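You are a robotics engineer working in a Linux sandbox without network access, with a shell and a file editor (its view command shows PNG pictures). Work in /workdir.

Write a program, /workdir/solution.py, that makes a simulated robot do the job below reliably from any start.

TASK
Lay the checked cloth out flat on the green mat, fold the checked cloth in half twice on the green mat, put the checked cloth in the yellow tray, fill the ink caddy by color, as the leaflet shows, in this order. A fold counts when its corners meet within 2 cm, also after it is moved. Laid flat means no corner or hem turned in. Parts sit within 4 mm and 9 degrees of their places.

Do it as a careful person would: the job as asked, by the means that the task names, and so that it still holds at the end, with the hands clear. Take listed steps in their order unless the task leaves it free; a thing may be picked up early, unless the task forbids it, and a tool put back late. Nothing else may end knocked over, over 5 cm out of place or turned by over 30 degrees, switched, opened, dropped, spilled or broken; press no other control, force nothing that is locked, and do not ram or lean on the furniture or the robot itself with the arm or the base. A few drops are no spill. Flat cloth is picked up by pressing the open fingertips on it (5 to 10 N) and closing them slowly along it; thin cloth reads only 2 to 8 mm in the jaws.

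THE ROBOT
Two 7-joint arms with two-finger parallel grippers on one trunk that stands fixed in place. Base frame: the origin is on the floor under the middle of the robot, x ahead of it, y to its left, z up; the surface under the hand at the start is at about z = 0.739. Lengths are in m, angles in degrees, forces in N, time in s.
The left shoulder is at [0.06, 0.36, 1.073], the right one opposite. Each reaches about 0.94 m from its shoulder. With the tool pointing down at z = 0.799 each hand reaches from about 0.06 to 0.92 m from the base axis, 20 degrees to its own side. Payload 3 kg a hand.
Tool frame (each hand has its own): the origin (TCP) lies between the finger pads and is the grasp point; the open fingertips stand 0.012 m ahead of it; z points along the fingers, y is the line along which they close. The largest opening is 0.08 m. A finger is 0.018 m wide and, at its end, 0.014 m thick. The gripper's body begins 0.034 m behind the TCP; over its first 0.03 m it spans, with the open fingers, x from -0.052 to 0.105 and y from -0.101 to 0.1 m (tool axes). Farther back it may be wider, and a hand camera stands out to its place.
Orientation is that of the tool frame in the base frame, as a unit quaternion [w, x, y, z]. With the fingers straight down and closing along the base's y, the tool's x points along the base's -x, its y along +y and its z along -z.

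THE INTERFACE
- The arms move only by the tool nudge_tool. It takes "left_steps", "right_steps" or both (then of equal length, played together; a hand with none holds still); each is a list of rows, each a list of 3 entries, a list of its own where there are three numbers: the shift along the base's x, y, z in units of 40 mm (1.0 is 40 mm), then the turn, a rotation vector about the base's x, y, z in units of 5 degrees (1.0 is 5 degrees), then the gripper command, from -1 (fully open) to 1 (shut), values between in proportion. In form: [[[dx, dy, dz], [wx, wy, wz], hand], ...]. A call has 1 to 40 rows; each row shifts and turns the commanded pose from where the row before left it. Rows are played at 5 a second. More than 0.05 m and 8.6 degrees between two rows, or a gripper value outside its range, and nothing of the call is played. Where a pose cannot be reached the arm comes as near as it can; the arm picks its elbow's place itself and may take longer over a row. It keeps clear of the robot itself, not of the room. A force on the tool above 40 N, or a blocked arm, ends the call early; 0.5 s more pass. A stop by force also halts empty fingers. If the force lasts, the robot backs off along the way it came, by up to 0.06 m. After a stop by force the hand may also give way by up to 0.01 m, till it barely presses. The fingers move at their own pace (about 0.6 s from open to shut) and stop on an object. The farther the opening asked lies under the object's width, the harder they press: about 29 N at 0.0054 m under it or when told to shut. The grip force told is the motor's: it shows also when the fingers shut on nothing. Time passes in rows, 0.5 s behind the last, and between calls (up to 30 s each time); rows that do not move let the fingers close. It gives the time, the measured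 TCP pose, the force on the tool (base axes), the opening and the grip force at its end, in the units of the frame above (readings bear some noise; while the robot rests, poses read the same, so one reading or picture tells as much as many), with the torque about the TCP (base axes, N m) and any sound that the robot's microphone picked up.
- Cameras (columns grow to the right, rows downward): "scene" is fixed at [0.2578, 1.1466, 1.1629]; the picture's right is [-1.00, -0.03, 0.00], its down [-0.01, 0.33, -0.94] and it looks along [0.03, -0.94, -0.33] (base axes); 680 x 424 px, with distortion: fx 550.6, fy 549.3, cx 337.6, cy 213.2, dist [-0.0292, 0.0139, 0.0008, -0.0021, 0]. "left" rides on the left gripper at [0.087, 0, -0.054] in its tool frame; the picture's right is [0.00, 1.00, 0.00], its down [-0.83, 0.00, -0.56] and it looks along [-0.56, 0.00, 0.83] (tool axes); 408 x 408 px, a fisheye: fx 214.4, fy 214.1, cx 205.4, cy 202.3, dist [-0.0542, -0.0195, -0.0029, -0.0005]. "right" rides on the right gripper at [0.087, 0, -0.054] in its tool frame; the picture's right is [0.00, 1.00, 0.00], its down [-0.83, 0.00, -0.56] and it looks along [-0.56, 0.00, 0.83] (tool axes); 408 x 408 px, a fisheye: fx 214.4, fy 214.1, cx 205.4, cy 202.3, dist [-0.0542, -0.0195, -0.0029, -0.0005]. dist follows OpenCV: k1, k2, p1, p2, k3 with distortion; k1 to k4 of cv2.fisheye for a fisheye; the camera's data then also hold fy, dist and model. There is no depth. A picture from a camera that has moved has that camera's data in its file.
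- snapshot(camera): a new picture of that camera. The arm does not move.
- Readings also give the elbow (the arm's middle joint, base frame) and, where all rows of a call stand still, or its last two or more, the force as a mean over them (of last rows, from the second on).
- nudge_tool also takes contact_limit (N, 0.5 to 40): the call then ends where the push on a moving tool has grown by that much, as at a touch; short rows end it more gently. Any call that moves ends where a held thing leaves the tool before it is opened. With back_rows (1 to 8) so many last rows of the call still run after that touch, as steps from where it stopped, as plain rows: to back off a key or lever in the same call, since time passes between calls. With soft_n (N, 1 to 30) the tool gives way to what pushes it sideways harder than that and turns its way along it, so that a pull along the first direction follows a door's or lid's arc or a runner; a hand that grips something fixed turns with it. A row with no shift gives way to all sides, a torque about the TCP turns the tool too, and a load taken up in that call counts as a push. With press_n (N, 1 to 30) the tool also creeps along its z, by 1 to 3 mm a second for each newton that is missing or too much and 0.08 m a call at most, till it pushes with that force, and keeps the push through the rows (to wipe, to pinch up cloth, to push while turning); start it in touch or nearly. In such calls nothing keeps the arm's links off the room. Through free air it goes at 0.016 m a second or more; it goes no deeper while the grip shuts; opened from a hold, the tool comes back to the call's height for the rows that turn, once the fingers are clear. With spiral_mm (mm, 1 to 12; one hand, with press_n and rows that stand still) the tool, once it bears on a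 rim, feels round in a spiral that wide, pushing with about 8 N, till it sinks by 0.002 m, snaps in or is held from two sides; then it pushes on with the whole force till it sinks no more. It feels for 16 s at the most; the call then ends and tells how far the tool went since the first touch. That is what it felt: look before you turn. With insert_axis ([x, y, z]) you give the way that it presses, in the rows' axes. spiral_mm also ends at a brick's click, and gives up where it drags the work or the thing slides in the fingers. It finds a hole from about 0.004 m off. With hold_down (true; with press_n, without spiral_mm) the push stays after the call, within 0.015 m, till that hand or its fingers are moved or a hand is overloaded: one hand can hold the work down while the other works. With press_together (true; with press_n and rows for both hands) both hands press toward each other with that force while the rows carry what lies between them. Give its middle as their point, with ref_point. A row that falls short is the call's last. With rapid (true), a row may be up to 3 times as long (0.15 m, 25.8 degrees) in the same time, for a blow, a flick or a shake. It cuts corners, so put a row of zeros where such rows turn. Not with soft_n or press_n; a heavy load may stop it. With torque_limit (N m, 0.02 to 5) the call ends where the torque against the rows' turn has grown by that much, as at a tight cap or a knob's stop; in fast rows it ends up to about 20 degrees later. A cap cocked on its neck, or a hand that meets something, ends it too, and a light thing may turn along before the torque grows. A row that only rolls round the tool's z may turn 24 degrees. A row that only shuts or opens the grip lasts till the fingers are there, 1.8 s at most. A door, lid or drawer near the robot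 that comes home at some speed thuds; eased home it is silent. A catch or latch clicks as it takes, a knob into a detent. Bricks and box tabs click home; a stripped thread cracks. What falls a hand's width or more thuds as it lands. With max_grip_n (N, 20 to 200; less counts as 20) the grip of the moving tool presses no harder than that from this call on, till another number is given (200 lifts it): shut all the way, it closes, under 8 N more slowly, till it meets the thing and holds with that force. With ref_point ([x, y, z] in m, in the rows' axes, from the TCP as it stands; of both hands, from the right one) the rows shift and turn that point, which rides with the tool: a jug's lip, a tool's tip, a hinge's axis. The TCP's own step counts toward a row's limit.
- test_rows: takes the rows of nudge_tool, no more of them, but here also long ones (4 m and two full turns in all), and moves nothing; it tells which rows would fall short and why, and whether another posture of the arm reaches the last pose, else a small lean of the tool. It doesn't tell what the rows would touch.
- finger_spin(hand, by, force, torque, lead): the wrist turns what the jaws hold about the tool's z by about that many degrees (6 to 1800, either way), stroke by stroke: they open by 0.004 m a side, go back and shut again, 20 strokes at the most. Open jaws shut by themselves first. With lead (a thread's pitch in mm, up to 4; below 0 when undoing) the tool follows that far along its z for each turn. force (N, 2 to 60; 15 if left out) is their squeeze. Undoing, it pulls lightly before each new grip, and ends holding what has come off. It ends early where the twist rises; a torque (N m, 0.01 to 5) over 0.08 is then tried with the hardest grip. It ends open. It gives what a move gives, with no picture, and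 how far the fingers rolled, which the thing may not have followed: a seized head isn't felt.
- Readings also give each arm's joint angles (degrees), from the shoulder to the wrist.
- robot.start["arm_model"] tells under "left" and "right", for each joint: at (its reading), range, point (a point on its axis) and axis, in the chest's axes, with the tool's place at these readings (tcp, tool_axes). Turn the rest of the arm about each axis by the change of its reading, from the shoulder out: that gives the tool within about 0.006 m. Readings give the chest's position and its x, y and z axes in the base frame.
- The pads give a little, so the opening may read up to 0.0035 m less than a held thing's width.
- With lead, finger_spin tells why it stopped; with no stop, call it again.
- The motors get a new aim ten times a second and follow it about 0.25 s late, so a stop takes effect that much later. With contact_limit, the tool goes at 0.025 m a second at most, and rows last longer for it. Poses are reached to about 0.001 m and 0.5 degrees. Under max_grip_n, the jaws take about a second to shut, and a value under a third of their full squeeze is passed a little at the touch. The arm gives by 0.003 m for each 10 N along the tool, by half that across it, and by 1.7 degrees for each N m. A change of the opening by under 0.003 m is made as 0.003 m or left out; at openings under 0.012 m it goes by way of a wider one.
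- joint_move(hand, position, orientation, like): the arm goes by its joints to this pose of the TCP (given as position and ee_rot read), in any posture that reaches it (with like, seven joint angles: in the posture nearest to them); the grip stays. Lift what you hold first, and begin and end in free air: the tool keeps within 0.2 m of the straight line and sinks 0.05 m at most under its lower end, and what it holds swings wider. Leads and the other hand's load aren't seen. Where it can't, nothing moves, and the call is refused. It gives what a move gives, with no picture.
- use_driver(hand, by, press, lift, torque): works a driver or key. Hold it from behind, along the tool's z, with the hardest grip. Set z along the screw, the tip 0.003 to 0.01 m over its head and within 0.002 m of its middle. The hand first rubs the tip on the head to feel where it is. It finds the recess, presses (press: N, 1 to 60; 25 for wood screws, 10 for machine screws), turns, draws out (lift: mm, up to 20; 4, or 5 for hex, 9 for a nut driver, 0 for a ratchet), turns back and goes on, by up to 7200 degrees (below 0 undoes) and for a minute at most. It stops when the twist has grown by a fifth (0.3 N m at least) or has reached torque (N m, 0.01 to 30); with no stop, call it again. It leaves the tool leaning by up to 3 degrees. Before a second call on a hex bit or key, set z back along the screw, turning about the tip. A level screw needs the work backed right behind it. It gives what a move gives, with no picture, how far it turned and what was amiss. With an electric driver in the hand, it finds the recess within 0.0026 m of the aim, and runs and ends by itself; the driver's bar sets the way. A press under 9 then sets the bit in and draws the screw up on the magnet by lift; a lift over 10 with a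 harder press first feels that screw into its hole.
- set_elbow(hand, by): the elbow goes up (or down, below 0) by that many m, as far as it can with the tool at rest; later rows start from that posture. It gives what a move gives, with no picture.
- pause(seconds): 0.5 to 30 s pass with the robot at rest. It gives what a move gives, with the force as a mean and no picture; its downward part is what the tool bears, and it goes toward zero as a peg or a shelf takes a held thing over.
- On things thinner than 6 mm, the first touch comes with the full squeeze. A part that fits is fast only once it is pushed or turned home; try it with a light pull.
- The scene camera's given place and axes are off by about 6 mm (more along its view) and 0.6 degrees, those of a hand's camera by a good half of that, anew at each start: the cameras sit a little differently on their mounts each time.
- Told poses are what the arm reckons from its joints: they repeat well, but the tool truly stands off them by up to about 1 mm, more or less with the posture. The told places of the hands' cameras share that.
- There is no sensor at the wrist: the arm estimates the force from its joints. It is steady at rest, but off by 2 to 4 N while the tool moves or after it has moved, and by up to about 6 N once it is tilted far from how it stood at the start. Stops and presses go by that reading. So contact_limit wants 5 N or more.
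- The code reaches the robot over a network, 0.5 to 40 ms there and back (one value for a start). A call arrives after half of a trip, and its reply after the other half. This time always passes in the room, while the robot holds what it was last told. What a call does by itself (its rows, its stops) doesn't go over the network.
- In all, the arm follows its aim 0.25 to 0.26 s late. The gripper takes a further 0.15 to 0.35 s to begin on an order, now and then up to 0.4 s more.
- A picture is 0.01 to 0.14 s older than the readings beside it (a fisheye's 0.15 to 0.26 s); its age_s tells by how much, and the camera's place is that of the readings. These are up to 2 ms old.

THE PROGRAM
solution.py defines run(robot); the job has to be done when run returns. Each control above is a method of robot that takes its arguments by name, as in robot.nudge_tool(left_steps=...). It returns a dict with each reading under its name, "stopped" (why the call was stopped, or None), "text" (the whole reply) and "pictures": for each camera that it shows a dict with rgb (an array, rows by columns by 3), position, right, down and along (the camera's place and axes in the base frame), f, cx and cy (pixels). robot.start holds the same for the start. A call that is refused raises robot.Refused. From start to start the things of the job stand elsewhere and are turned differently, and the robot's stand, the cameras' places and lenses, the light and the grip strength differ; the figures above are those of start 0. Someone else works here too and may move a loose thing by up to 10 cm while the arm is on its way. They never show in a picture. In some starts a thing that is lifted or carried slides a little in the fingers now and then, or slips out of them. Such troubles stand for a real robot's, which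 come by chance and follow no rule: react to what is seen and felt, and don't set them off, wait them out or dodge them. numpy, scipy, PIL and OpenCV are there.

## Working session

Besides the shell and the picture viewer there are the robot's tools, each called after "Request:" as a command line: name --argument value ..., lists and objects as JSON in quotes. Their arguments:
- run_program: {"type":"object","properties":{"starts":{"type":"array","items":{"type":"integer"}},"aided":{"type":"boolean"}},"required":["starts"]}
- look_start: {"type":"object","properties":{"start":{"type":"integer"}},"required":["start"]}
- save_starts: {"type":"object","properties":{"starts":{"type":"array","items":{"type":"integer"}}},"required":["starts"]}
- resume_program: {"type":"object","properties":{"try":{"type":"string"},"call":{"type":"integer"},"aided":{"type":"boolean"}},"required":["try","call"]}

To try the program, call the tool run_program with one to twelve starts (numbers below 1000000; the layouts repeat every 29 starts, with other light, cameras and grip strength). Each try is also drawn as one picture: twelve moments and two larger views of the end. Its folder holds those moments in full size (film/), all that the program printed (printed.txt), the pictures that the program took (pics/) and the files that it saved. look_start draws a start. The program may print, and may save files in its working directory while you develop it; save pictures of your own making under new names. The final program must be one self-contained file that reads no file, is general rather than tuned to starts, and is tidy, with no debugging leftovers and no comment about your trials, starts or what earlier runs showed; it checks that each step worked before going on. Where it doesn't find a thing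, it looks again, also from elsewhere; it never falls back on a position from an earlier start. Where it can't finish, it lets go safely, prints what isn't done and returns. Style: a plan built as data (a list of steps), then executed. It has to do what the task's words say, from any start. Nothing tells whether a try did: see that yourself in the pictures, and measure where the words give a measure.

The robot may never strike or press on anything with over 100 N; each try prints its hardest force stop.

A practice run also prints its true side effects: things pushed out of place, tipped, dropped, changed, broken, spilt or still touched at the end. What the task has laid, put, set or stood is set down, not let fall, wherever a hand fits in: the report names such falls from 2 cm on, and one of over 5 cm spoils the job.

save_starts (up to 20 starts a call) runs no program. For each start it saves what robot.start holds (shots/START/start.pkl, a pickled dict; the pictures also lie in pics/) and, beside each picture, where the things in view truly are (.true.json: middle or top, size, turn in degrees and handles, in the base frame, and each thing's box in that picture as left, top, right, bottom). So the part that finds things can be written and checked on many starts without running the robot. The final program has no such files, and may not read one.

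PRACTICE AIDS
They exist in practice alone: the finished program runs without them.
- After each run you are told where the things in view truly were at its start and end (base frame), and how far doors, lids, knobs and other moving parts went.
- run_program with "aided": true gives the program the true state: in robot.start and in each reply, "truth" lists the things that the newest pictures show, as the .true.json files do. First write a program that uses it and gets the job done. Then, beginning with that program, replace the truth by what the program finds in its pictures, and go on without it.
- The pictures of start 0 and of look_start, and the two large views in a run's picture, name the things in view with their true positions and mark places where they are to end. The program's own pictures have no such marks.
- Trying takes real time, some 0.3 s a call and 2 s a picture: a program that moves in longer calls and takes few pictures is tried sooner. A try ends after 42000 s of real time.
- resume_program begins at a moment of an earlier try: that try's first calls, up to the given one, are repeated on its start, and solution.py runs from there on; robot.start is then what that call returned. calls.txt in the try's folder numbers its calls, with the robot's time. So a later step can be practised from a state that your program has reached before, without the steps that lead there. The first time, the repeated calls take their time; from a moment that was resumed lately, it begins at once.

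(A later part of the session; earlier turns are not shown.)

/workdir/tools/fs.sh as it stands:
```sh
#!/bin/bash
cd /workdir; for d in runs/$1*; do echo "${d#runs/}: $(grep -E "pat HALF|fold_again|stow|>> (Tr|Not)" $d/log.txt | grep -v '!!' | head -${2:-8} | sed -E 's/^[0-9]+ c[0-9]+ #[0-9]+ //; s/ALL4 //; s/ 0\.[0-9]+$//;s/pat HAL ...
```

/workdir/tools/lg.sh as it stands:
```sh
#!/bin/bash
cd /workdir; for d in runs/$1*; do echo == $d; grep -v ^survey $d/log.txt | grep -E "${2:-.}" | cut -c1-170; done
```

Request:
run_program --starts '[116,117,118,119,121,123,124,125,126,127,128,130]' --aided true

```text
start 116: the program ran to its end; ended at 637 s after 381 calls; force stops 0; side effects: none; picture: runs/104_start116/film.png
truly, at the start (base frame, m): checked cloth middle [0.328, 0.424, 0.734], its own corners [[0.221, 0.569, 0.667], [0.217, 0.268, 0.691], [0.48, 0.283, 0.742], [0.459, 0.585, 0.74]], 89% lying open; green mat top [0.433, 0.11, 0.741], turned -91.0 degrees; yellow tray top [0.581, 0.479, 0.743], turned -79.0 degrees; pink ink cube middle [0.265, -0.217, 0.75], turned -97.0 degrees; pink dauber middle [0.362, -0.264, 0.765], turned -29.0 degrees; pink ink refill middle [0.402, -0.15, 0.769], turned -87.0 degrees; yellow ink cube middle [0.3, -0.275, 0.75], turned 171.0 degrees; yellow dauber middle [0.316, -0.115, 0.765], turned -15.0 degrees; yellow ink refill middle [0.414, -0.245, 0.769], turned -78.0 degrees; blue ink cube middle [0.259, -0.155, 0.75], turned 32.0 degrees; blue dauber middle [0.318, -0.182, 0.765], turned -92.0 degrees; blue ink refill middle [0.356, -0.317, 0.769], turned -41.0 degrees; yellow tray middle [0.581, 0.479, 0.753], turned -79.0 degrees; oak ink caddy middle [0.526, -0.216, 0.75], turned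 -91.0 degrees; ink caddy leaflet middle [0.772, -0.036, 0.872], turned -104.0 degrees; folded blue baby t-shirt middle [0.438, 0.704, 0.768]
truly, at the end (base frame, m): checked cloth middle [0.585, 0.49, 0.752], its own corners [[0.541, 0.407, 0.744], [0.534, 0.413, 0.753], [0.539, 0.41, 0.751], [0.548, 0.407, 0.746]], 25% lying open; green mat top [0.433, 0.11, 0.741], turned -91.0 degrees; yellow tray top [0.581, 0.479, 0.743], turned -79.0 degrees; pink ink cube middle [0.481, -0.158, 0.763], turned -6.0 degrees; pink dauber middle [0.535, -0.165, 0.778], turned 16.0 degrees; pink ink refill middle [0.584, -0.17, 0.782], turned -48.0 degrees; yellow ink cube middle [0.474, -0.212, 0.763], turned -6.0 degrees; yellow dauber middle [0.529, -0.218, 0.778], turned -15.0 degrees; yellow ink refill middle [0.578, -0.224, 0.782], turned -93.0 degrees; blue ink cube middle [0.47, -0.266, 0.763], turned 174.0 degrees; blue dauber middle [0.524, -0.272, 0.778], turned -46.0 degrees; blue ink refill middle [0.573, -0.277, 0.782], turned -155.0 degrees; folded blue baby t-shirt middle [0.438, 0.704, 0.768]; oak ink caddy middle [0.525, -0.217, 0.75], turned -96.0 degrees; folded blue baby t-shirt middle [0.432, 0.698, 0.749]; yellow tray middle [0.581, 0.479, 0.753], turned -79.0 degrees

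start 117: the program ran to its end; ended at 569 s after 357 calls; force stops 0; side effects: none; picture: runs/104_start117/film.png
truly, at the start (base frame, m): checked cloth middle [0.368, 0.483, 0.728], its own corners [[0.255, 0.632, 0.669], [0.271, 0.331, 0.674], [0.52, 0.344, 0.736], [0.498, 0.645, 0.734]], 88% lying open; green mat top [0.493, 0.154, 0.735], turned -87.0 degrees; yellow tray top [0.636, 0.489, 0.737], turned -98.0 degrees; pink ink cube middle [0.346, -0.169, 0.744], turned 147.0 degrees; pink dauber middle [0.404, -0.158, 0.759], turned 121.0 degrees; pink ink refill middle [0.467, -0.12, 0.763], turned -83.0 degrees; yellow ink cube middle [0.329, -0.251, 0.744], turned -7.0 degrees; yellow dauber middle [0.39, -0.102, 0.759], turned -155.0 degrees; yellow ink refill middle [0.459, -0.168, 0.763], turned -171.0 degrees; blue ink cube middle [0.455, -0.219, 0.744], turned 49.0 degrees; blue dauber middle [0.397, -0.262, 0.759], turned -72.0 degrees; blue ink refill middle [0.464, -0.279, 0.763], turned -136.0 degrees; oak ink caddy middle [0.605, -0.166, 0.744], turned -87.0 degrees; ink caddy leaflet middle [0.83, 0.009, 0.866], turned -85.0 degrees; yellow tray middle [0.636, 0.489, 0.747], turned -98.0 degrees
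truly, at the end (base frame, m): checked cloth middle [0.636, 0.491, 0.747], its own corners [[0.551, 0.434, 0.738], [0.559, 0.442, 0.743], [0.561, 0.439, 0.743], [0.565, 0.434, 0.74]], 22% lying open; green mat top [0.493, 0.154, 0.735], turned -87.0 degrees; yellow tray top [0.636, 0.489, 0.737], turned -98.0 degrees; pink ink cube middle [0.55, -0.114, 0.757], turned -178.0 degrees; pink dauber middle [0.606, -0.112, 0.772], turned 152.0 degrees; pink ink refill middle [0.656, -0.109, 0.776], turned -143.0 degrees; yellow ink cube middle [0.554, -0.169, 0.757], turned -179.0 degrees; yellow dauber middle [0.609, -0.167, 0.772], turned -109.0 degrees; yellow ink refill middle [0.658, -0.163, 0.776], turned -111.0 degrees; blue ink cube middle [0.556, -0.222, 0.757], turned 92.0 degrees; blue dauber middle [0.61, -0.219, 0.772], turned -73.0 degrees; blue ink refill middle [0.66, -0.217, 0.776], turned 177.0 degrees; folded blue baby t-shirt middle [0.462, 0.747, 0.762]; folded blue baby t-shirt middle [0.457, 0.741, 0.743]; oak ink caddy middle [0.604, -0.166, 0.744], turned -88.0 degrees; yellow tray middle [0.636, 0.489, 0.747], turned -98.0 degrees

start 118: the program ran to its end; ended at 586 s after 382 calls; force stops 0; side effects: none; picture: runs/104_start118/film.png
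truly, at the start (base frame, m): checked cloth middle [0.51, 0.307, 0.736], its own corners [[0.386, 0.465, 0.695], [0.42, 0.168, 0.667], [0.654, 0.159, 0.744], [0.639, 0.458, 0.761]], 86% lying open; green mat top [0.653, 0.005, 0.743], turned -84.0 degrees; yellow tray top [0.749, 0.385, 0.745], turned -82.0 degrees; pink ink cube middle [0.603, -0.451, 0.751], turned 2.0 degrees; pink dauber middle [0.613, -0.398, 0.767], turned -86.0 degrees; pink ink refill middle [0.542, -0.25, 0.771], turned 33.0 degrees; yellow ink cube middle [0.527, -0.401, 0.751], turned -85.0 degrees; yellow dauber middle [0.556, -0.332, 0.767], turned 116.0 degrees; yellow ink refill middle [0.657, -0.344, 0.771], turned 4.0 degrees; blue ink cube middle [0.61, -0.257, 0.751], turned 98.0 degrees; blue dauber middle [0.659, -0.257, 0.767], turned -86.0 degrees; blue ink refill middle [0.683, -0.408, 0.771], turned -60.0 degrees; yellow tray middle [0.749, 0.385, 0.755], turned -82.0 degrees; oak ink caddy middle [0.786, -0.307, 0.752], turned -84.0 degrees; folded blue baby t-shirt middle [0.584, 0.595, 0.769]; folded blue baby t-shirt middle [0.579, 0.588, 0.75]
truly, at the end (base frame, m): checked cloth middle [0.749, 0.39, 0.756], its own corners [[0.692, 0.309, 0.746], [0.692, 0.312, 0.756], [0.697, 0.306, 0.752], [0.7, 0.313, 0.75]], 23% lying open; green mat top [0.653, 0.005, 0.743], turned -84.0 degrees; yellow tray top [0.749, 0.385, 0.745], turned -82.0 degrees; pink ink cube middle [0.729, -0.258, 0.764], turned 6.0 degrees; pink dauber middle [0.784, -0.254, 0.78], turned -87.0 degrees; pink ink refill middle [0.835, -0.247, 0.784], turned 93.0 degrees; yellow ink cube middle [0.735, -0.314, 0.764], turned -84.0 degrees; yellow dauber middle [0.789, -0.307, 0.78], turned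 71.0 degrees; yellow ink refill middle [0.84, -0.3, 0.784], turned 64.0 degrees; blue ink cube middle [0.742, -0.367, 0.764], turned 95.0 degrees; blue dauber middle [0.796, -0.361, 0.78], turned -78.0 degrees; blue ink refill middle [0.845, -0.355, 0.784], turned -59.0 degrees; folded blue baby t-shirt middle [0.584, 0.595, 0.769]; folded blue baby t-shirt middle [0.579, 0.588, 0.75]
Trouble: the blue dauber is no longer where it was

start 119: the program ran to its end; ended at 607 s after 373 calls; force stops 0; side effects: none; picture: runs/104_start119/film.png
truly, at the start (base frame, m): checked cloth middle [0.618, 0.273, 0.731], its own corners [[0.529, 0.449, 0.682], [0.5, 0.151, 0.663], [0.731, 0.099, 0.741], [0.784, 0.397, 0.738]], 86% lying open; green mat top [0.689, -0.094, 0.739], turned -97.0 degrees; yellow tray top [0.88, 0.222, 0.741], turned -109.0 degrees; pink ink cube middle [0.485, -0.4, 0.747], turned -158.0 degrees; pink dauber middle [0.611, -0.484, 0.763], turned 113.0 degrees; pink ink refill middle [0.617, -0.405, 0.767], turned 163.0 degrees; yellow ink cube middle [0.472, -0.463, 0.747], turned 125.0 degrees; yellow dauber middle [0.621, -0.361, 0.763], turned 176.0 degrees; yellow ink refill middle [0.545, -0.464, 0.767], turned 87.0 degrees; blue ink cube middle [0.533, -0.348, 0.747], turned -96.0 degrees; blue dauber middle [0.569, -0.409, 0.763], turned -173.0 degrees; blue ink refill middle [0.641, -0.309, 0.767], turned 3.0 degrees; oak ink caddy middle [0.749, -0.428, 0.748], turned -97.0 degrees
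truly, at the end (base frame, m): checked cloth middle [0.877, 0.226, 0.749], its own corners [[0.788, 0.186, 0.742], [0.788, 0.19, 0.749], [0.787, 0.187, 0.748], [0.792, 0.19, 0.744]], 24% lying open; green mat top [0.689, -0.094, 0.739], turned -97.0 degrees; yellow tray top [0.88, 0.222, 0.741], turned -109.0 degrees; pink ink cube middle [0.709, -0.37, 0.76], turned -100.0 degrees; pink dauber middle [0.763, -0.379, 0.776], turned 107.0 degrees; pink ink refill middle [0.812, -0.388, 0.78], turned 99.0 degrees; yellow ink cube middle [0.699, -0.422, 0.76], turned 170.0 degrees; yellow dauber middle [0.754, -0.431, 0.776], turned -142.0 degrees; yellow ink refill middle [0.803, -0.44, 0.78], turned 69.0 degrees; blue ink cube middle [0.691, -0.474, 0.76], turned -100.0 degrees; blue dauber middle [0.745, -0.484, 0.776], turned -176.0 degrees; blue ink refill middle [0.794, -0.493, 0.78], turned 60.0 degrees

start 121: the program ran to its end; ended at 770 s after 484 calls; force stops 0; side effects: none; picture: runs/104_start121/film.png
truly, at the start (base frame, m): checked cloth middle [0.365, 0.325, 0.732], its own corners [[0.281, 0.491, 0.668], [0.256, 0.192, 0.665], [0.488, 0.16, 0.743], [0.519, 0.461, 0.741]], 83% lying open; green mat top [0.449, -0.013, 0.742], turned -96.0 degrees; yellow tray top [0.659, 0.288, 0.744], turned -105.0 degrees; pink ink cube middle [0.335, -0.282, 0.75], turned 35.0 degrees; pink dauber middle [0.379, -0.371, 0.766], turned 0.0 degrees; pink ink refill middle [0.405, -0.255, 0.77], turned 51.0 degrees; yellow ink cube middle [0.23, -0.397, 0.75], turned 109.0 degrees; yellow dauber middle [0.276, -0.313, 0.766], turned -92.0 degrees; yellow ink refill middle [0.304, -0.402, 0.77], turned 77.0 degrees; blue ink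 cube middle [0.276, -0.242, 0.75], turned -88.0 degrees; blue dauber middle [0.33, -0.348, 0.766], turned 88.0 degrees; blue ink refill middle [0.223, -0.264, 0.77], turned -114.0 degrees; ink caddy leaflet middle [0.771, -0.235, 0.873], turned -90.0 degrees; oak ink caddy middle [0.512, -0.346, 0.751], turned -96.0 degrees; yellow tray middle [0.659, 0.288, 0.754], turned -105.0 degrees; folded blue baby t-shirt middle [0.505, 0.579, 0.769]
truly, at the end (base frame, m): checked cloth middle [0.659, 0.283, 0.754], its own corners [[0.577, 0.228, 0.745], [0.576, 0.247, 0.75], [0.578, 0.242, 0.75], [0.581, 0.226, 0.747]], 25% lying open; green mat top [0.449, -0.013, 0.742], turned -96.0 degrees; yellow tray top [0.659, 0.288, 0.744], turned -105.0 degrees; pink ink cube middle [0.464, -0.289, 0.763], turned 174.0 degrees; pink dauber middle [0.52, -0.294, 0.779], turned -120.0 degrees; pink ink refill middle [0.569, -0.298, 0.783], turned 52.0 degrees; yellow ink cube middle [0.46, -0.343, 0.763], turned 173.0 degrees; yellow dauber middle [0.515, -0.348, 0.779], turned -157.0 degrees; yellow ink refill middle [0.564, -0.353, 0.783], turned -109.0 degrees; blue ink cube middle [0.456, -0.396, 0.763], turned 175.0 degrees; blue dauber middle [0.51, -0.401, 0.779], turned -62.0 degrees; blue ink refill middle [0.558, -0.406, 0.783], turned -104.0 degrees; oak ink caddy middle [0.511, -0.348, 0.751], turned -95.0 degrees; folded blue baby t-shirt middle [0.505, 0.579, 0.769]; folded blue baby t-shirt middle [0.499, 0.573, 0.749]; yellow tray middle [0.659, 0.288, 0.754], turned -105.0 degrees

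start 123: the program ran to its end; ended at 139 s after 89 calls; force stops 0; side effects: none; picture: runs/104_start123/film.png
truly, at the start (base frame, m): checked cloth middle [0.627, 0.322, 0.735], its own corners [[0.534, 0.498, 0.689], [0.515, 0.198, 0.665], [0.743, 0.151, 0.744], [0.79, 0.45, 0.742]], 86% lying open; green mat top [0.715, -0.021, 0.743], turned -94.0 degrees; yellow tray top [0.883, 0.296, 0.745], turned -95.0 degrees; pink ink cube middle [0.62, -0.446, 0.752], turned -3.0 degrees; pink dauber middle [0.556, -0.293, 0.767], turned -155.0 degrees; pink ink refill middle [0.558, -0.361, 0.771], turned -154.0 degrees; yellow ink cube middle [0.538, -0.417, 0.752], turned -50.0 degrees; yellow dauber middle [0.646, -0.24, 0.767], turned 27.0 degrees; yellow ink refill middle [0.625, -0.372, 0.771], turned -96.0 degrees; blue ink cube middle [0.67, -0.396, 0.752], turned -172.0 degrees; blue dauber middle [0.661, -0.32, 0.767], turned 61.0 degrees; blue ink refill middle [0.673, -0.448, 0.771], turned -91.0 degrees; yellow tray middle [0.883, 0.296, 0.755], turned -95.0 degrees
truly, at the end (base frame, m): checked cloth middle [0.701, 0.0, 0.744], its own corners [[0.537, 0.15, 0.744], [0.552, -0.153, 0.746], [0.854, -0.144, 0.744], [0.841, 0.158, 0.744]], 100% lying open; green mat top [0.715, -0.021, 0.743], turned -94.0 degrees; yellow tray top [0.883, 0.296, 0.745], turned -95.0 degrees; pink ink cube middle [0.62, -0.446, 0.752], turned -3.0 degrees; pink dauber middle [0.556, -0.293, 0.767], turned -155.0 degrees; pink ink refill middle [0.558, -0.361, 0.771], turned -154.0 degrees; yellow ink cube middle [0.538, -0.417, 0.752], turned -50.0 degrees; yellow dauber middle [0.646, -0.24, 0.767], turned 27.0 degrees; yellow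 ink refill middle [0.625, -0.372, 0.771], turned -96.0 degrees; blue ink cube middle [0.67, -0.396, 0.752], turned -172.0 degrees; blue dauber middle [0.661, -0.32, 0.767], turned 61.0 degrees; blue ink refill middle [0.673, -0.448, 0.771], turned -91.0 degrees; yellow tray middle [0.883, 0.296, 0.755], turned -95.0 degrees; ink caddy leaflet middle [1.033, -0.088, 0.874], turned -102.0 degrees
Trouble: the fingers met no surface
Not done: lay the cloth out flat on the mat
Not done: fold the cloth in half
Not done: fold the cloth in half again
Not done: put the cloth in the tray
Not done: fill the ink caddy by colour
Not done: take the hands clear

start 124: the program ran to its end; ended at 563 s after 362 calls; force stops 0; side effects: none; picture: runs/104_start124/film.png
truly, at the start (base frame, m): checked cloth middle [0.363, 0.378, 0.737], its own corners [[0.259, 0.538, 0.681], [0.272, 0.236, 0.667], [0.502, 0.226, 0.747], [0.503, 0.529, 0.745]], 84% lying open; green mat top [0.494, 0.043, 0.746], turned -88.0 degrees; yellow tray top [0.642, 0.406, 0.748], turned -98.0 degrees; pink ink cube middle [0.347, -0.26, 0.755], turned -90.0 degrees; pink dauber middle [0.471, -0.352, 0.77], turned -20.0 degrees; pink ink refill middle [0.468, -0.221, 0.774], turned -158.0 degrees; yellow ink cube middle [0.337, -0.377, 0.755], turned -72.0 degrees; yellow dauber middle [0.403, -0.217, 0.77], turned -149.0 degrees; yellow ink refill middle [0.386, -0.36, 0.774], turned -98.0 degrees; blue ink cube middle [0.346, -0.193, 0.755], turned -11.0 degrees; blue dauber middle [0.47, -0.271, 0.77], turned -74.0 degrees; blue ink refill middle [0.56, -0.392, 0.774], turned -82.0 degrees; oak ink caddy middle [0.603, -0.278, 0.755], turned -88.0 degrees; yellow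 tray middle [0.642, 0.406, 0.758], turned -98.0 degrees; ink caddy leaflet middle [0.85, -0.051, 0.877], turned -99.0 degrees
truly, at the end (base frame, m): checked cloth middle [0.641, 0.409, 0.759], its own corners [[0.572, 0.341, 0.749], [0.567, 0.349, 0.756], [0.571, 0.346, 0.753], [0.578, 0.345, 0.751]], 23% lying open; green mat top [0.494, 0.043, 0.746], turned -88.0 degrees; yellow tray top [0.642, 0.406, 0.748], turned -98.0 degrees; pink ink cube middle [0.55, -0.225, 0.768], turned 91.0 degrees; pink dauber middle [0.606, -0.224, 0.783], turned -20.0 degrees; pink ink refill middle [0.655, -0.222, 0.787], turned -114.0 degrees; yellow ink cube middle [0.552, -0.279, 0.768], turned 92.0 degrees; yellow dauber middle [0.607, -0.279, 0.783], turned -102.0 degrees; yellow ink refill middle [0.658, -0.275, 0.787], turned -98.0 degrees; blue ink cube middle [0.555, -0.335, 0.768], turned -89.0 degrees; blue dauber middle [0.61, -0.332, 0.783], turned -74.0 degrees; blue ink refill middle [0.66, -0.33, 0.787], turned -157.0 degrees; folded blue baby t-shirt middle [0.467, 0.636, 0.773]; folded blue baby t-shirt middle [0.462, 0.63, 0.754]; oak ink caddy middle [0.603, -0.278, 0.755], turned -88.0 degrees; yellow tray middle [0.642, 0.406, 0.758], turned -98.0 degrees
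Trouble: the yellow dauber is no longer where it was

start 125: the program ran to its end; ended at 566 s after 366 calls; force stops 0; side effects: none; picture: runs/104_start125/film.png
truly, at the start (base frame, m): checked cloth middle [0.47, 0.434, 0.748], its own corners [[0.359, 0.582, 0.684], [0.361, 0.284, 0.698], [0.622, 0.301, 0.751], [0.596, 0.592, 0.78]], 84% lying open; green mat top [0.583, 0.126, 0.75], turned -89.0 degrees; yellow tray top [0.675, 0.472, 0.752], turned -92.0 degrees; pink ink cube middle [0.425, -0.186, 0.758], turned -110.0 degrees; pink dauber middle [0.496, -0.255, 0.774], turned -93.0 degrees; pink ink refill middle [0.486, -0.195, 0.778], turned -4.0 degrees; yellow ink cube middle [0.438, -0.264, 0.758], turned 162.0 degrees; yellow dauber middle [0.559, -0.132, 0.774], turned -91.0 degrees; yellow ink refill middle [0.503, -0.094, 0.778], turned 106.0 degrees; blue ink cube middle [0.435, -0.12, 0.758], turned 167.0 degrees; blue dauber middle [0.567, -0.188, 0.774], turned 41.0 degrees; blue ink refill middle [0.551, -0.246, 0.778], turned -86.0 degrees; oak ink caddy middle [0.683, -0.198, 0.759], turned -89.0 degrees; yellow tray middle [0.675, 0.472, 0.762], turned -92.0 degrees; ink caddy leaflet middle [0.921, 0.01, 0.88], turned -100.0 degrees; folded blue baby t-shirt middle [0.572, 0.72, 0.776]
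truly, at the end (base frame, m): checked cloth middle [0.673, 0.475, 0.761], its own corners [[0.603, 0.407, 0.765], [0.596, 0.43, 0.765], [0.6, 0.429, 0.764], [0.606, 0.409, 0.769]], 23% lying open; green mat top [0.583, 0.126, 0.75], turned -89.0 degrees; yellow tray top [0.675, 0.472, 0.752], turned -92.0 degrees; pink ink cube middle [0.633, -0.144, 0.771], turned -179.0 degrees; pink dauber middle [0.687, -0.144, 0.787], turned -92.0 degrees; pink ink refill middle [0.737, -0.145, 0.791], turned 26.0 degrees; yellow ink cube middle [0.633, -0.199, 0.771], turned -179.0 degrees; yellow dauber middle [0.688, -0.199, 0.787], turned -46.0 degrees; yellow ink refill middle [0.737, -0.198, 0.791], turned 166.0 degrees; blue ink cube middle [0.632, -0.252, 0.771], turned -179.0 degrees; blue dauber middle [0.688, -0.253, 0.787], turned 70.0 degrees; blue ink refill middle [0.738, -0.253, 0.791], turned -116.0 degrees; folded blue baby t-shirt middle [0.572, 0.72, 0.776]; folded blue baby t-shirt middle [0.567, 0.714, 0.757]; yellow tray middle [0.675, 0.472, 0.762], turned -92.0 degrees; oak ink caddy middle [0.683, -0.198, 0.759], turned -89.0 degrees

start 126: the program ran to its end; ended at 612 s after 370 calls; force stops 0; side effects: none; picture: runs/104_start126/film.png
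truly, at the start (base frame, m): checked cloth middle [0.359, 0.494, 0.74], its own corners [[0.254, 0.656, 0.688], [0.271, 0.356, 0.664], [0.497, 0.341, 0.751], [0.5, 0.643, 0.749]], 84% lying open; green mat top [0.503, 0.151, 0.75], turned -86.0 degrees; yellow tray top [0.648, 0.495, 0.752], turned -95.0 degrees; pink ink cube middle [0.348, -0.173, 0.758], turned 76.0 degrees; pink dauber middle [0.487, -0.238, 0.774], turned -99.0 degrees; pink ink refill middle [0.493, -0.184, 0.778], turned -78.0 degrees; yellow ink cube middle [0.368, -0.25, 0.758], turned -133.0 degrees; yellow dauber middle [0.421, -0.089, 0.774], turned 131.0 degrees; yellow ink refill middle [0.409, -0.186, 0.778], turned -143.0 degrees; blue ink cube middle [0.36, -0.088, 0.758], turned -47.0 degrees; blue dauber middle [0.486, -0.133, 0.774], turned -53.0 degrees; blue ink refill middle [0.404, -0.142, 0.778], turned -93.0 degrees; yellow tray middle [0.648, 0.495, 0.762], turned -95.0 degrees; oak ink caddy middle [0.623, -0.166, 0.759], turned -86.0 degrees
truly, at the end (base frame, m): checked cloth middle [0.648, 0.5, 0.762], its own corners [[0.577, 0.436, 0.753], [0.576, 0.439, 0.759], [0.578, 0.432, 0.758], [0.586, 0.436, 0.755]], 23% lying open; green mat top [0.503, 0.151, 0.75], turned -86.0 degrees; yellow tray top [0.648, 0.495, 0.752], turned -95.0 degrees; pink ink cube middle [0.575, -0.126, 0.771], turned 92.0 degrees; pink dauber middle [0.629, -0.123, 0.787], turned -101.0 degrees; pink ink refill middle [0.679, -0.12, 0.791], turned 145.0 degrees; yellow ink cube middle [0.575, -0.179, 0.771], turned 91.0 degrees; yellow dauber middle [0.63, -0.177, 0.787], turned 84.0 degrees; yellow ink refill middle [0.681, -0.174, 0.791], turned -145.0 degrees; blue ink cube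 middle [0.578, -0.233, 0.771], turned -89.0 degrees; blue dauber middle [0.633, -0.23, 0.787], turned -55.0 degrees; blue ink refill middle [0.683, -0.228, 0.791], turned -13.0 degrees; folded blue baby t-shirt middle [0.456, 0.744, 0.777]; folded blue baby t-shirt middle [0.451, 0.737, 0.757]; oak ink caddy middle [0.626, -0.177, 0.759], turned -88.0 degrees; yellow tray middle [0.648, 0.495, 0.762], turned -95.0 degrees

start 127: the program ran to its end; ended at 566 s after 367 calls; force stops 0; side effects: none; picture: runs/104_start127/film.png
truly, at the start (base frame, m): checked cloth middle [0.451, 0.392, 0.727], its own corners [[0.341, 0.535, 0.66], [0.342, 0.234, 0.686], [0.607, 0.255, 0.735], [0.579, 0.557, 0.733]], 90% lying open; green mat top [0.561, 0.062, 0.734], turned -90.0 degrees; yellow tray top [0.708, 0.434, 0.736], turned -95.0 degrees; pink ink cube middle [0.409, -0.253, 0.742], turned -109.0 degrees; pink dauber middle [0.539, -0.321, 0.758], turned -89.0 degrees; pink ink refill middle [0.546, -0.223, 0.762], turned -165.0 degrees; yellow ink cube middle [0.428, -0.386, 0.742], turned -45.0 degrees; yellow dauber middle [0.524, -0.156, 0.759], turned 158.0 degrees; yellow ink refill middle [0.519, -0.278, 0.762], turned -167.0 degrees; blue ink cube middle [0.468, -0.154, 0.744], turned -49.0 degrees; blue dauber middle [0.49, -0.22, 0.758], turned -7.0 degrees; blue ink refill middle [0.426, -0.324, 0.762], turned 34.0 degrees; oak ink caddy middle [0.658, -0.263, 0.743], turned -90.0 degrees; yellow tray middle [0.708, 0.434, 0.746], turned -95.0 degrees; ink caddy leaflet middle [0.903, 0.001, 0.865], turned -94.0 degrees
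truly, at the end (base frame, m): checked cloth middle [0.709, 0.437, 0.745], its own corners [[0.633, 0.373, 0.737], [0.634, 0.381, 0.742], [0.639, 0.376, 0.741], [0.643, 0.374, 0.739]], 23% lying open; green mat top [0.561, 0.062, 0.734], turned -90.0 degrees; yellow tray top [0.708, 0.434, 0.736], turned -95.0 degrees; pink ink cube middle [0.604, -0.21, 0.755], turned -90.0 degrees; pink dauber middle [0.66, -0.211, 0.771], turned -90.0 degrees; pink ink refill middle [0.708, -0.211, 0.775], turned 164.0 degrees; yellow ink cube middle [0.605, -0.265, 0.755], turned 0.0 degrees; yellow dauber middle [0.659, -0.264, 0.771], turned 111.0 degrees; yellow ink refill middle [0.708, -0.264, 0.775], turned -137.0 degrees; blue ink cube middle [0.605, -0.319, 0.755], turned -90.0 degrees; blue dauber middle [0.658, -0.318, 0.771], turned -7.0 degrees; blue ink refill middle [0.71, -0.319, 0.775], turned -11.0 degrees; folded blue baby t-shirt middle [0.557, 0.657, 0.761]; folded blue baby t-shirt middle [0.551, 0.651, 0.741]; oak ink caddy middle [0.655, -0.265, 0.743], turned -90.0 degrees; yellow tray middle [0.708, 0.434, 0.746], turned -95.0 degrees
Trouble: the pink dauber is no longer where it was

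start 128: the program ran to its end; ended at 622 s after 370 calls; force stops 0; side effects: none; picture: runs/104_start128/film.png
truly, at the start (base frame, m): checked cloth middle [0.441, 0.434, 0.738], its own corners [[0.344, 0.607, 0.689], [0.335, 0.307, 0.666], [0.561, 0.266, 0.747], [0.599, 0.566, 0.745]], 85% lying open; green mat top [0.54, 0.103, 0.746], turned -93.0 degrees; yellow tray top [0.745, 0.434, 0.748], turned -125.0 degrees; pink ink cube middle [0.365, -0.214, 0.755], turned -98.0 degrees; pink dauber middle [0.48, -0.213, 0.77], turned -18.0 degrees; pink ink refill middle [0.495, -0.146, 0.774], turned 96.0 degrees; yellow ink cube middle [0.341, -0.272, 0.755], turned -107.0 degrees; yellow dauber middle [0.435, -0.129, 0.77], turned -92.0 degrees; yellow ink refill middle [0.409, -0.271, 0.774], turned 94.0 degrees; blue ink cube middle [0.375, -0.139, 0.755], turned 29.0 degrees; blue dauber middle [0.415, -0.318, 0.77], turned 17.0 degrees; blue ink refill middle [0.471, -0.264, 0.774], turned -155.0 degrees; oak ink caddy middle [0.622, -0.226, 0.755], turned -93.0 degrees; ink caddy leaflet middle [0.878, 0.006, 0.877], turned -106.0 degrees; yellow tray middle [0.745, 0.434, 0.758], turned -125.0 degrees; folded blue baby t-shirt middle [0.564, 0.697, 0.773]
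truly, at the end (base frame, m): checked cloth middle [0.751, 0.437, 0.757], its own corners [[0.654, 0.421, 0.749], [0.651, 0.423, 0.755], [0.652, 0.418, 0.754], [0.661, 0.418, 0.751]], 27% lying open; green mat top [0.54, 0.103, 0.746], turned -93.0 degrees; yellow tray top [0.745, 0.434, 0.748], turned -125.0 degrees; pink ink cube middle [0.567, -0.16, 0.768], turned 176.0 degrees; pink dauber middle [0.623, -0.167, 0.783], turned -21.0 degrees; pink ink refill middle [0.672, -0.173, 0.787], turned 91.0 degrees; yellow ink cube middle [0.561, -0.214, 0.768], turned 84.0 degrees; yellow dauber middle [0.617, -0.221, 0.783], turned -140.0 degrees; yellow ink refill middle [0.666, -0.226, 0.787], turned 139.0 degrees; blue ink cube middle [0.557, -0.268, 0.768], turned -6.0 degrees; blue dauber middle [0.611, -0.274, 0.783], turned 15.0 degrees; blue ink refill middle [0.659, -0.279, 0.787], turned 157.0 degrees; folded blue baby t-shirt middle [0.564, 0.697, 0.773]; folded blue baby t-shirt middle [0.559, 0.691, 0.754]; oak ink caddy middle [0.612, -0.22, 0.755], turned -96.0 degrees

start 130: the program ran to its end; ended at 595 s after 360 calls; force stops 0; side effects: none; picture: runs/104_start130/film.png
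truly, at the start (base frame, m): checked cloth middle [0.408, 0.373, 0.73], its own corners [[0.294, 0.525, 0.675], [0.321, 0.226, 0.662], [0.559, 0.232, 0.739], [0.538, 0.534, 0.737]], 84% lying open; green mat top [0.558, 0.054, 0.738], turned -84.0 degrees; yellow tray top [0.666, 0.4, 0.74], turned -87.0 degrees; pink ink cube middle [0.438, -0.246, 0.747], turned -77.0 degrees; pink dauber middle [0.557, -0.199, 0.762], turned 98.0 degrees; pink ink refill middle [0.55, -0.361, 0.766], turned 157.0 degrees; yellow ink cube middle [0.432, -0.357, 0.747], turned -80.0 degrees; yellow dauber middle [0.572, -0.287, 0.762], turned -89.0 degrees; yellow ink refill middle [0.436, -0.401, 0.766], turned -91.0 degrees; blue ink cube middle [0.42, -0.179, 0.748], turned -148.0 degrees; blue dauber middle [0.51, -0.298, 0.762], turned 132.0 degrees; blue ink refill middle [0.488, -0.225, 0.766], turned -138.0 degrees; oak ink caddy middle [0.69, -0.258, 0.747], turned -84.0 degrees; yellow tray middle [0.666, 0.4, 0.75], turned -87.0 degrees; ink caddy leaflet middle [0.919, 0.062, 0.869], turned -83.0 degrees
truly, at the end (base frame, m): checked cloth middle [0.667, 0.402, 0.75], its own corners [[0.603, 0.321, 0.741], [0.604, 0.333, 0.748], [0.608, 0.328, 0.746], [0.613, 0.327, 0.743]], 24% lying open; green mat top [0.558, 0.054, 0.738], turned -84.0 degrees; yellow tray top [0.666, 0.4, 0.74], turned -87.0 degrees; pink ink cube middle [0.628, -0.214, 0.76], turned -84.0 degrees; pink dauber middle [0.683, -0.208, 0.775], turned 98.0 degrees; pink ink refill middle [0.733, -0.203, 0.779], turned 156.0 degrees; yellow ink cube middle [0.634, -0.268, 0.76], turned -83.0 degrees; yellow dauber middle [0.689, -0.262, 0.775], turned -44.0 degrees; yellow ink refill middle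 [0.738, -0.257, 0.779], turned -166.0 degrees; blue ink cube middle [0.64, -0.321, 0.76], turned -84.0 degrees; blue dauber middle [0.694, -0.315, 0.775], turned 134.0 degrees; blue ink refill middle [0.744, -0.309, 0.779], turned -138.0 degrees; folded blue baby t-shirt middle [0.489, 0.644, 0.765]; folded blue baby t-shirt middle [0.484, 0.638, 0.746]; yellow tray middle [0.666, 0.4, 0.75], turned -87.0 degrees; oak ink caddy middle [0.684, -0.262, 0.747], turned -84.0 degrees
```

```bash
cd /workdir; tools/fs.sh 104; tools/lg.sh 104_start123; tools/lg.sh 104_start121 | head -50; tools/lg.sh 104_start125 | sed -n 8,30p
```

```text
104_start116: H (8,4,-2 -2,-3,-1) top 13|Q 9 (4,1,-1 3,4,-5 4,-5,-7) top 26|T 17 (4,-4,-2 13,-9,-7 6,-7,-9) top 32
104_start117: H (9,3,-2 -3,-6,-1) top 12|Q 11 (1,2,-2 5,4,-5 8,-4,-7) top 23|T 14 (2,-3,0 7,-7,-3 -7,-9,-5) top 34
104_start118: H (8,5,-2 -2,-3,-1) top 12|Q 10 (5,2,-1 -5,5,-4 1,-3,-6) top 23|T 10 (4,-7,-4 8,0,-6 0,-3,-10) top 36|>> Trouble: the blue dauber is no longer where it was
104_start119: H (4,6,-2 -4,-5,-1) top 12|Q 8 (3,0,-2 -3,2,-5 2,-3,-7) top 24|T 8 (0,-3,-1 4,1,-5 1,-4,-7) top 27
104_start121: H (9,4,-2 -1,-2,-1) top 13|Q 21 (2,1,-1 15,8,-5 19,-2,-7) top 27|T 22 (3,-4,0 10,-19,-3 6,-18,-5) top 29
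104_start123: >> Trouble: the fingers met no surface|>> Not done: lay the cloth out flat on the mat|>> Not done: fold the cloth in half|>> Not done: fold the cloth in half again|>> Not done: put the cloth in the tray|>> Not done: fill the ink caddy by colour|>> Not done: take the hands clear
104_start124: H (8,4,-2 -2,-5,-1) top 12|Q 9 (2,3,-1 1,7,-5 5,0,-7) top 23|T 13 (4,-2,-3 11,-2,-5 6,-7,-7) top 34|>> Trouble: the yellow dauber is no longer where it was
104_start125: H (6,4,-1 -5,-10,-1) top 11|Q 24 (-2,0,-2 18,8,-5 22,1,-6) top 20|T 24 (4,-1,-1 11,-21,4 8,-23,0) top 31
104_start126: H (9,2,-2 -3,-3,-1) top 11|Q 10 (4,2,-3 -3,4,-5 0,-5,-7) top 23|T 11 (3,-7,-1 10,-2,-4 1,-3,-6) top 33
104_start127: H (10,3,-2 -2,-4,-1) top 12|Q 10 (3,5,-1 3,7,-4 6,-2,-6) top 23|T 12 (5,-5,-1 10,-6,-3 0,-8,-5) top 30|>> Trouble: the pink dauber is no longer where it was
104_start128: H (10,2,-2 -1,-4,-1) top 14|Q 10 (3,3,-1 -3,8,-5 -1,-2,-7) top 24|T 12 (4,-4,-1 11,2,-4 4,0,-6) top 26
104_start130: H (8,3,-2 -1,-3,-1) top 13|Q 9 (5,5,0 3,6,-4 6,-3,-6) top 24|T 14 (4,-5,-2 9,-6,-5 -2,-12,-7) top 31
== runs/104_start123
>> Done: find the mat and the table's edge
   sight [12] at [-78,326] size [216,300] yaw -3.3 area 0.71 gaps [1,4,12,5]
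63 c40 #13 slide sides [266, 301, 246, 302] top 4 0.87
   sight [14] at [-78,152] size [216,297] yaw -3.3 area 0.71 gaps [1,6,12,6]
86 c54 #15 slide sides [301, 303, 301, 302] top 3 1.0
   sight [16, 17] at [-49,18] size [274,301] yaw 3.4 area 0.91 gaps [8,13,0,2]
110 c69 #18 slide 11.9 sides [304, 303, 302, 302] top 3 1.0
   sight [19, 20] at [-14,18] size [302,303] yaw 5.9 area 1.01 gaps [5,2,1,31]
   sight [21] at [-15,49] size [294,239] yaw 7.0 area 0.74 gaps [4,6,72,14]
   !! 129.9 land.touch_down.glide right hand out of reach, approached as far as the arm can: row 1 (row 1: the arm is stretched; short by 0.004 
130 c83 #22 slide sides [304, 303, 302, 302] top 3 1.0
>> Trouble: the fingers met no surface
   sight [23, 24] at [-15,18] size [301,301] yaw 5.6 area 1.00 gaps [5,2,1,22]
>> Not done: lay the cloth out flat on the mat
>> Not done: fold the cloth in half
>> Not done: fold the cloth in half again
>> Not done: put the cloth in the tray
>> Not done: fill the ink caddy by colour
>> Not done: take the hands clear
== runs/104_start121
>> Done: find the mat and the table's edge
   sight [12] at [-82,322] size [207,297] yaw 0.0 area 0.69 gaps [2,2,5,2]
67 c42 #13 slide 11.5 sides [295, 302, 301, 302] top 3 1.0
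   sight [14, 15] at [-54,11] size [266,300] yaw 5.9 area 0.88 gaps [6,18,1,2]
90 c57 #16 slide 11.5 11.5 sides [302, 303, 302, 299] top 4 1.0
   sight [17, 18] at [7,31] size [301,300] yaw -0.5 area 1.01 gaps [6,6,1,3]
>> Done: lay the cloth out flat on the mat
   sight [19, 20] at [8,31] size [302,300] yaw -0.7 area 1.01 gaps [6,5,1,1]
   sight [21] at [4,41] size [299,275] yaw -1.3 area 0.80 gaps [3,4,69,44]
   sight [22] at [8,24] size [300,285] yaw -1.5 area 0.83 gaps [71,56,1,7]
127 c80 #23 pinch 2.1 2.1 sides [265, 303, 265, 300] top 36 0.9
140 c86 #24 let_go HALF [[8,3,-2],[-3,-2,-1]] top 17 0.52
159 c93 #25 pat HALF [[9,4,-2],[-1,-2,-1]] top 13 0.52
   sight [26, 27] at [19,27] size [149,293] yaw 1.7 area 0.49 gaps [0,6,0,3]
>> Done: fold the cloth in half
   hold right 90 0 0.00 -34
   sight [28, 29] at [18,27] size [150,292] yaw 1.8 area 0.49 gaps [0,6,1,3]
198 c111 #30 slide HALF [[4,-9,-2],[-2,1,-3]] top 13 0.51
   sight [31] at [-61,6] size [248,150] yaw 0.7 area 0.42 gaps [3,1,6,2]
   follow [-2,2] -0.5
216 c127 #32 take_overhang 2.7 HALF [[4,-10,-2],[-2,2,-1]] top 30 0.49
   tilt 19
229 c132 #34 fold_again ALL4 21 [[2,1,-1],[15,8,-5],[19,-2,-7]] x519 top 27 0.25
   sight [35] at [-13,5] size [149,150] yaw 1.2 area 0.25 gaps [1,4,1,1]
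>> Done: fold the cloth in half again
   hold left -90 0 0.00 20
   sight [38] at [-12,6] size [148,150] yaw 0.8 area 0.25 gaps [1,4,2,1]
264 c150 #39 slide ALL4 24 [[-1,-4,-1],[-5,-19,-8],[-14,-14,-14]] x209 top 25 0.27
   sight [40] at [-125,-2] size [148,147] yaw -44.4 area 0.23 gaps [3,0,44,0]
   follow [0,2] 1.3
289 c169 #41 take_overhang 4.4 ALL4 20 [[-1,-4,-2],[-2,-20,0],[-4,-14,-4]] x235 top 48 0.25
   tilt 20
310 c180 #44 stow ALL4 22 [[3,-4,0],[10,-19,-3],[6,-18,-5]] x498 top 29 0.25
   sight [46] at [181,317] size [146,136] yaw -6.8 area 0.22 gaps [6,5,6,1]
>> Done: put the cloth in the tray
317 c187 caddy [97,-325] 0.52
mount [ 0.1 -0.4  2.9  4.3 -1.4  0.1]
347 c203 caddy [97,-325] 0.54
353 c209 #56 parts [0,1,-1] [1,1,-1] [-1,1,-1] [-1,1,-1] [0,0,-1] [0,0,-1] [-1,0,0] [0,0,0] [-1,0,0]
360 c211 #57 pink refill True [0,-1,-1] 0.81 0.58 yaw -6 lean 0
    seated pink refill True [1,1] 0.44 cad 0.63
380 c224 #60 yellow refill True [1,0,-1] 0.51 0.65 yaw -81 lean -50
    set down
403 c235 caddy [97,-325] 0.55
    seated pink refill True [1,1] 0.51 cad 0.55
429 c262 #73 parts [0,0,-1] [0,1,-1] [0,-1,-1] [0,0,-1] [0,-1,-1] [0,0,0] [0,0,0] [-1,0,0]
438 c264 #74 yellow refill True [1,0,-1] 0.81 0.66 yaw -6 lean 0
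    seated yellow refill True [0,0] 0.51 cad 0.64
460 c278 #77 blue refill True [0,0,-1] 0.28 0.62 yaw 84 lean -50
>> Done: lay the cloth out flat on the mat
   sight [19, 20] at [6,27] size [296,298] yaw -0.8 area 0.98 gaps [2,4,3,5]
   sight [21] at [7,41] size [297,268] yaw -0.4 area 0.84 gaps [3,5,50,49]
   sight [22] at [8,16] size [294,270] yaw -2.2 area 0.78 gaps [60,70,1,8]
117 c77 #23 pinch 2.1 2.1 sides [259, 302, 266, 293] top 30 0.87
129 c83 #24 let_go HALF [[6,4,-1],[-6,-10,-1]] top 16 0.5
147 c90 #25 pat HALF [[6,4,-1],[-5,-10,-1]] top 11 0.51
   sight [26, 27] at [-60,30] size [148,293] yaw 0.1 area 0.48 gaps [1,5,2,5]
>> Done: fold the cloth in half
   hold left -90 0 -0.03 -26
   sight [28, 29] at [-60,31] size [148,293] yaw -0.1 area 0.49 gaps [0,5,1,6]
169 c106 #30 slide HALF [[4,-7,-1],[-8,5,-8]] top 12 0.51
   sight [31] at [-61,-23] size [248,148] yaw 0.8 area 0.41 gaps [3,3,3,2]
   follow [-2,3] 0.7
187 c119 #32 take_overhang 2.5 HALF [[4,-7,-1],[-9,4,-1]] top 29 0.5
   tilt 30
200 c124 #34 fold_again ALL4 24 [[-2,0,-2],[18,8,-5],[22,1,-6]] x657 top 20 0.26
   sight [35] at [-10,-25] size [149,148] yaw 1.3 area 0.25 gaps [5,5,0,0]
>> Done: fold the cloth in half again
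   hold left -90 0 -0.03 20
   sight [38] at [-10,-24] size [148,147] yaw 1.3 area 0.24 gaps [4,5,1,0]
228 c140 #39 slide ALL4 26 [[2,1,-2],[-6,-19,-10],[-13,-17,-14]] x349 top 20 0.27
   sight [40] at [-124,-30] size [145,146] yaw 44.5 area 0.22 gaps [1,42,3,4]
```

```bash
cd /workdir && tools/lg.sh 104 "take_overhang . . HALF|take_overhang ... HALF|fold_again|  hold|tilt [0-9]+$" | cut -c1-100 | awk '/^==/{printf "\n%s ", $2; n=0; next} n<4{sub(/^[0-9]+ c[0-9]+ #[0-9]+ /,""); printf "%s | ", $0; n++}' | sed 's/runs.104_start//; s/take_overhang//; s/fold_again ALL4//'; cat tools/sn.py | head -40; cd tools; python3 sn.py -s 400 -c 4 104_start123,19,20,23,24
```

```text
116    hold right 90 0 0.00 -34 |  2.7 HALF [[1,-9,-2],[-3,2,-2]] top 32 0.5 |    tilt 17 |  9 [[4,1,-1],[3,4,-5],[4,-5,-7]] x505 top 26 0.27 | 
117    hold left -90 0 -0.09 -34 |  2.7 HALF [[3,-8,-2],[-4,3,1]] top 29 0.5 |    tilt 30 |  11 [[1,2,-2],[5,4,-5],[8,-4,-7]] x577 top 23 0.26 | 
118    hold left -90 0 0.09 -18 |  3.0 HALF [[5,-8,-2],[0,3,-2]] top 35 0.51 |    tilt 30 |  10 [[5,2,-1],[-5,5,-4],[1,-3,-6]] x722 top 23 0.27 | 
119    hold right 90 0 -0.03 -10 |  2.8 HALF [[6,-4,-2],[-2,5,1]] top 31 0.51 |    tilt 30 |  8 [[3,0,-2],[-3,2,-5],[2,-3,-7]] x768 top 24 0.27 | 
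121    hold right 90 0 0.00 -34 |  2.7 HALF [[4,-10,-2],[-2,2,-1]] top 30 0.49 |    tilt 19 |  21 [[2,1,-1],[15,8,-5],[19,-2,-7]] x519 top 27 0.25 | 
123 
124    hold left -90 0 0.00 -34 |  2.7 HALF [[4,-7,-2],[-3,2,-1]] top 31 0.51 |    tilt 30 |  9 [[2,3,-1],[1,7,-5],[5,0,-7]] x571 top 23 0.26 | 
125    hold left -90 0 -0.03 -26 |  2.5 HALF [[4,-7,-1],[-9,4,-1]] top 29 0.5 |    tilt 30 |  24 [[-2,0,-2],[18,8,-5],[22,1,-6]] x657 top 20 0.26 | 
126    hold left -90 0 -0.09 -34 |  2.9 HALF [[2,-9,-2],[-1,3,-1]] top 35 0.51 |    tilt 30 |  10 [[4,2,-3],[-3,4,-5],[0,-5,-7]] x583 top 23 0.27 | 
127    hold left -90 0 0.00 -34 |  3.0 HALF [[3,-9,-2],[-3,2,-3]] top 34 0.51 |    tilt 30 |  10 [[3,5,-1],[3,7,-4],[6,-2,-6]] x635 top 23 0.27 | 
128    hold left -90 0 -0.06 -34 |  3.2 HALF [[3,-10,-2],[-1,2,-2]] top 35 0.51 |    tilt 30 |  10 [[3,3,-1],[-3,8,-5],[-1,-2,-7]] x605 top 24 0.27 | 
130    hold left -90 0 0.00 -34 |  3.1 HALF [[3,-8,-2],[-1,1,-2]] top 33 0.52 |    tilt 30 |  9 [[5,5,0],[3,6,-4],[6,-3,-6]] x632 top 24 0.26 | import sys
from common import *
# usage: sn.py [-s size] [-c cols] run[,n,n-m..] ...
args=sys.argv[1:];size=300;cols=4
while args[0].startswith('-'):
    if args[0]=='-s': size=int(args[1])
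    if args[0]=='-c': cols=int(args[1])
    args=args[2:]
ims=[]
for run in args:
  run,*sel=run.split(',')
  S=set()
  for s in sel:
    a,*b=s.split('-');S|=set(range(int(a),int(b[0] if b else a)+1))
  for n,o in snaps(run):
    if S and int(n.split('_')[0]) not in S: continue
    im=pic(o)['rgb']
    if im.shape[1]>500:
        c=o.get('focus')
        if c is None: im=im[80:340,130:390]
        else:
            u,v=project(pic(o),c).astype(int);r=o.get('zoom',110);u=np.clip(u,r,680-r);v=np.clip(v,r,424-r);im=im[v-r:v+r,u-r:u+r]
    else: im=im[::-1,::-1]
    ims.append(lab(cv2.resize(im,(size,size),interpolation=cv2.INTER_AREA if im.shape[0]>size else cv2.INTER_CUBIC),n[:size//10]))
save('a',grid(ims,cols))
```

View /workdir/v/a.png

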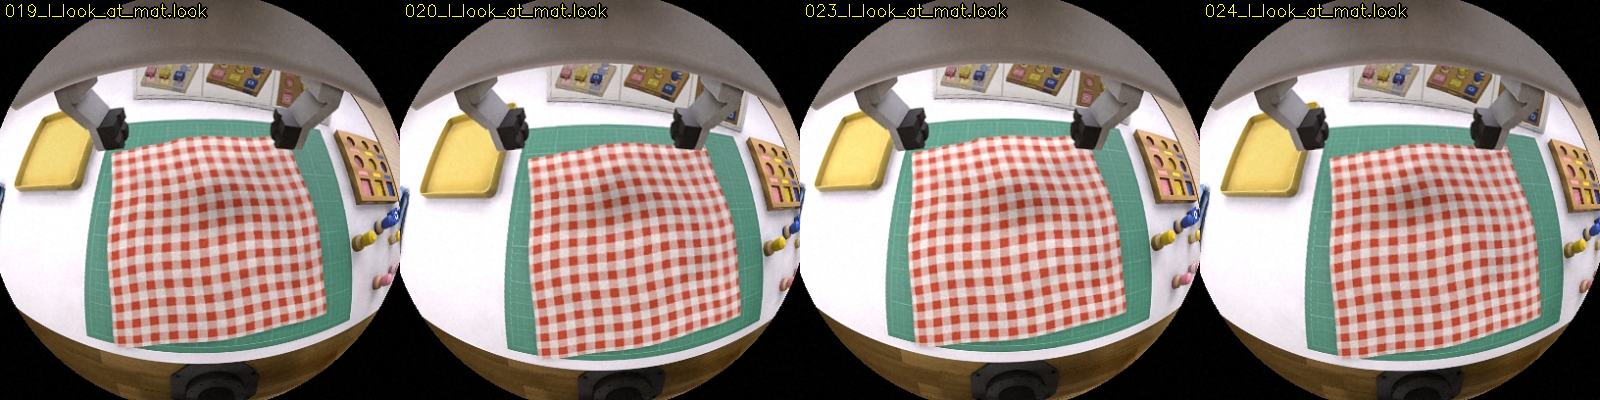

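```bash
cd /workdir/tools; ls ../runs/104_start116 | grep snap | sed -n 30,40p | paste -sd' '; python3 sn.py -s 400 -c 4 104_start121,32-35 104_start125,32-35 104_start124,32-35
```

```text
snap030_s_slide.pkl snap031_l_over_edge.look.pkl snap032_s_take_overhang.pkl snap033_r_fold_again._t.pkl snap034_s_fold_again.pkl snap035_l_look_at_folded.look.pkl snap036_l_stow.find_tray.pkl snap037_l_stow.find_tray.pkl snap038_l_look_at_folded.look.pkl snap039_s_slide.pkl snap040_l_over_edge.look.pkl
```

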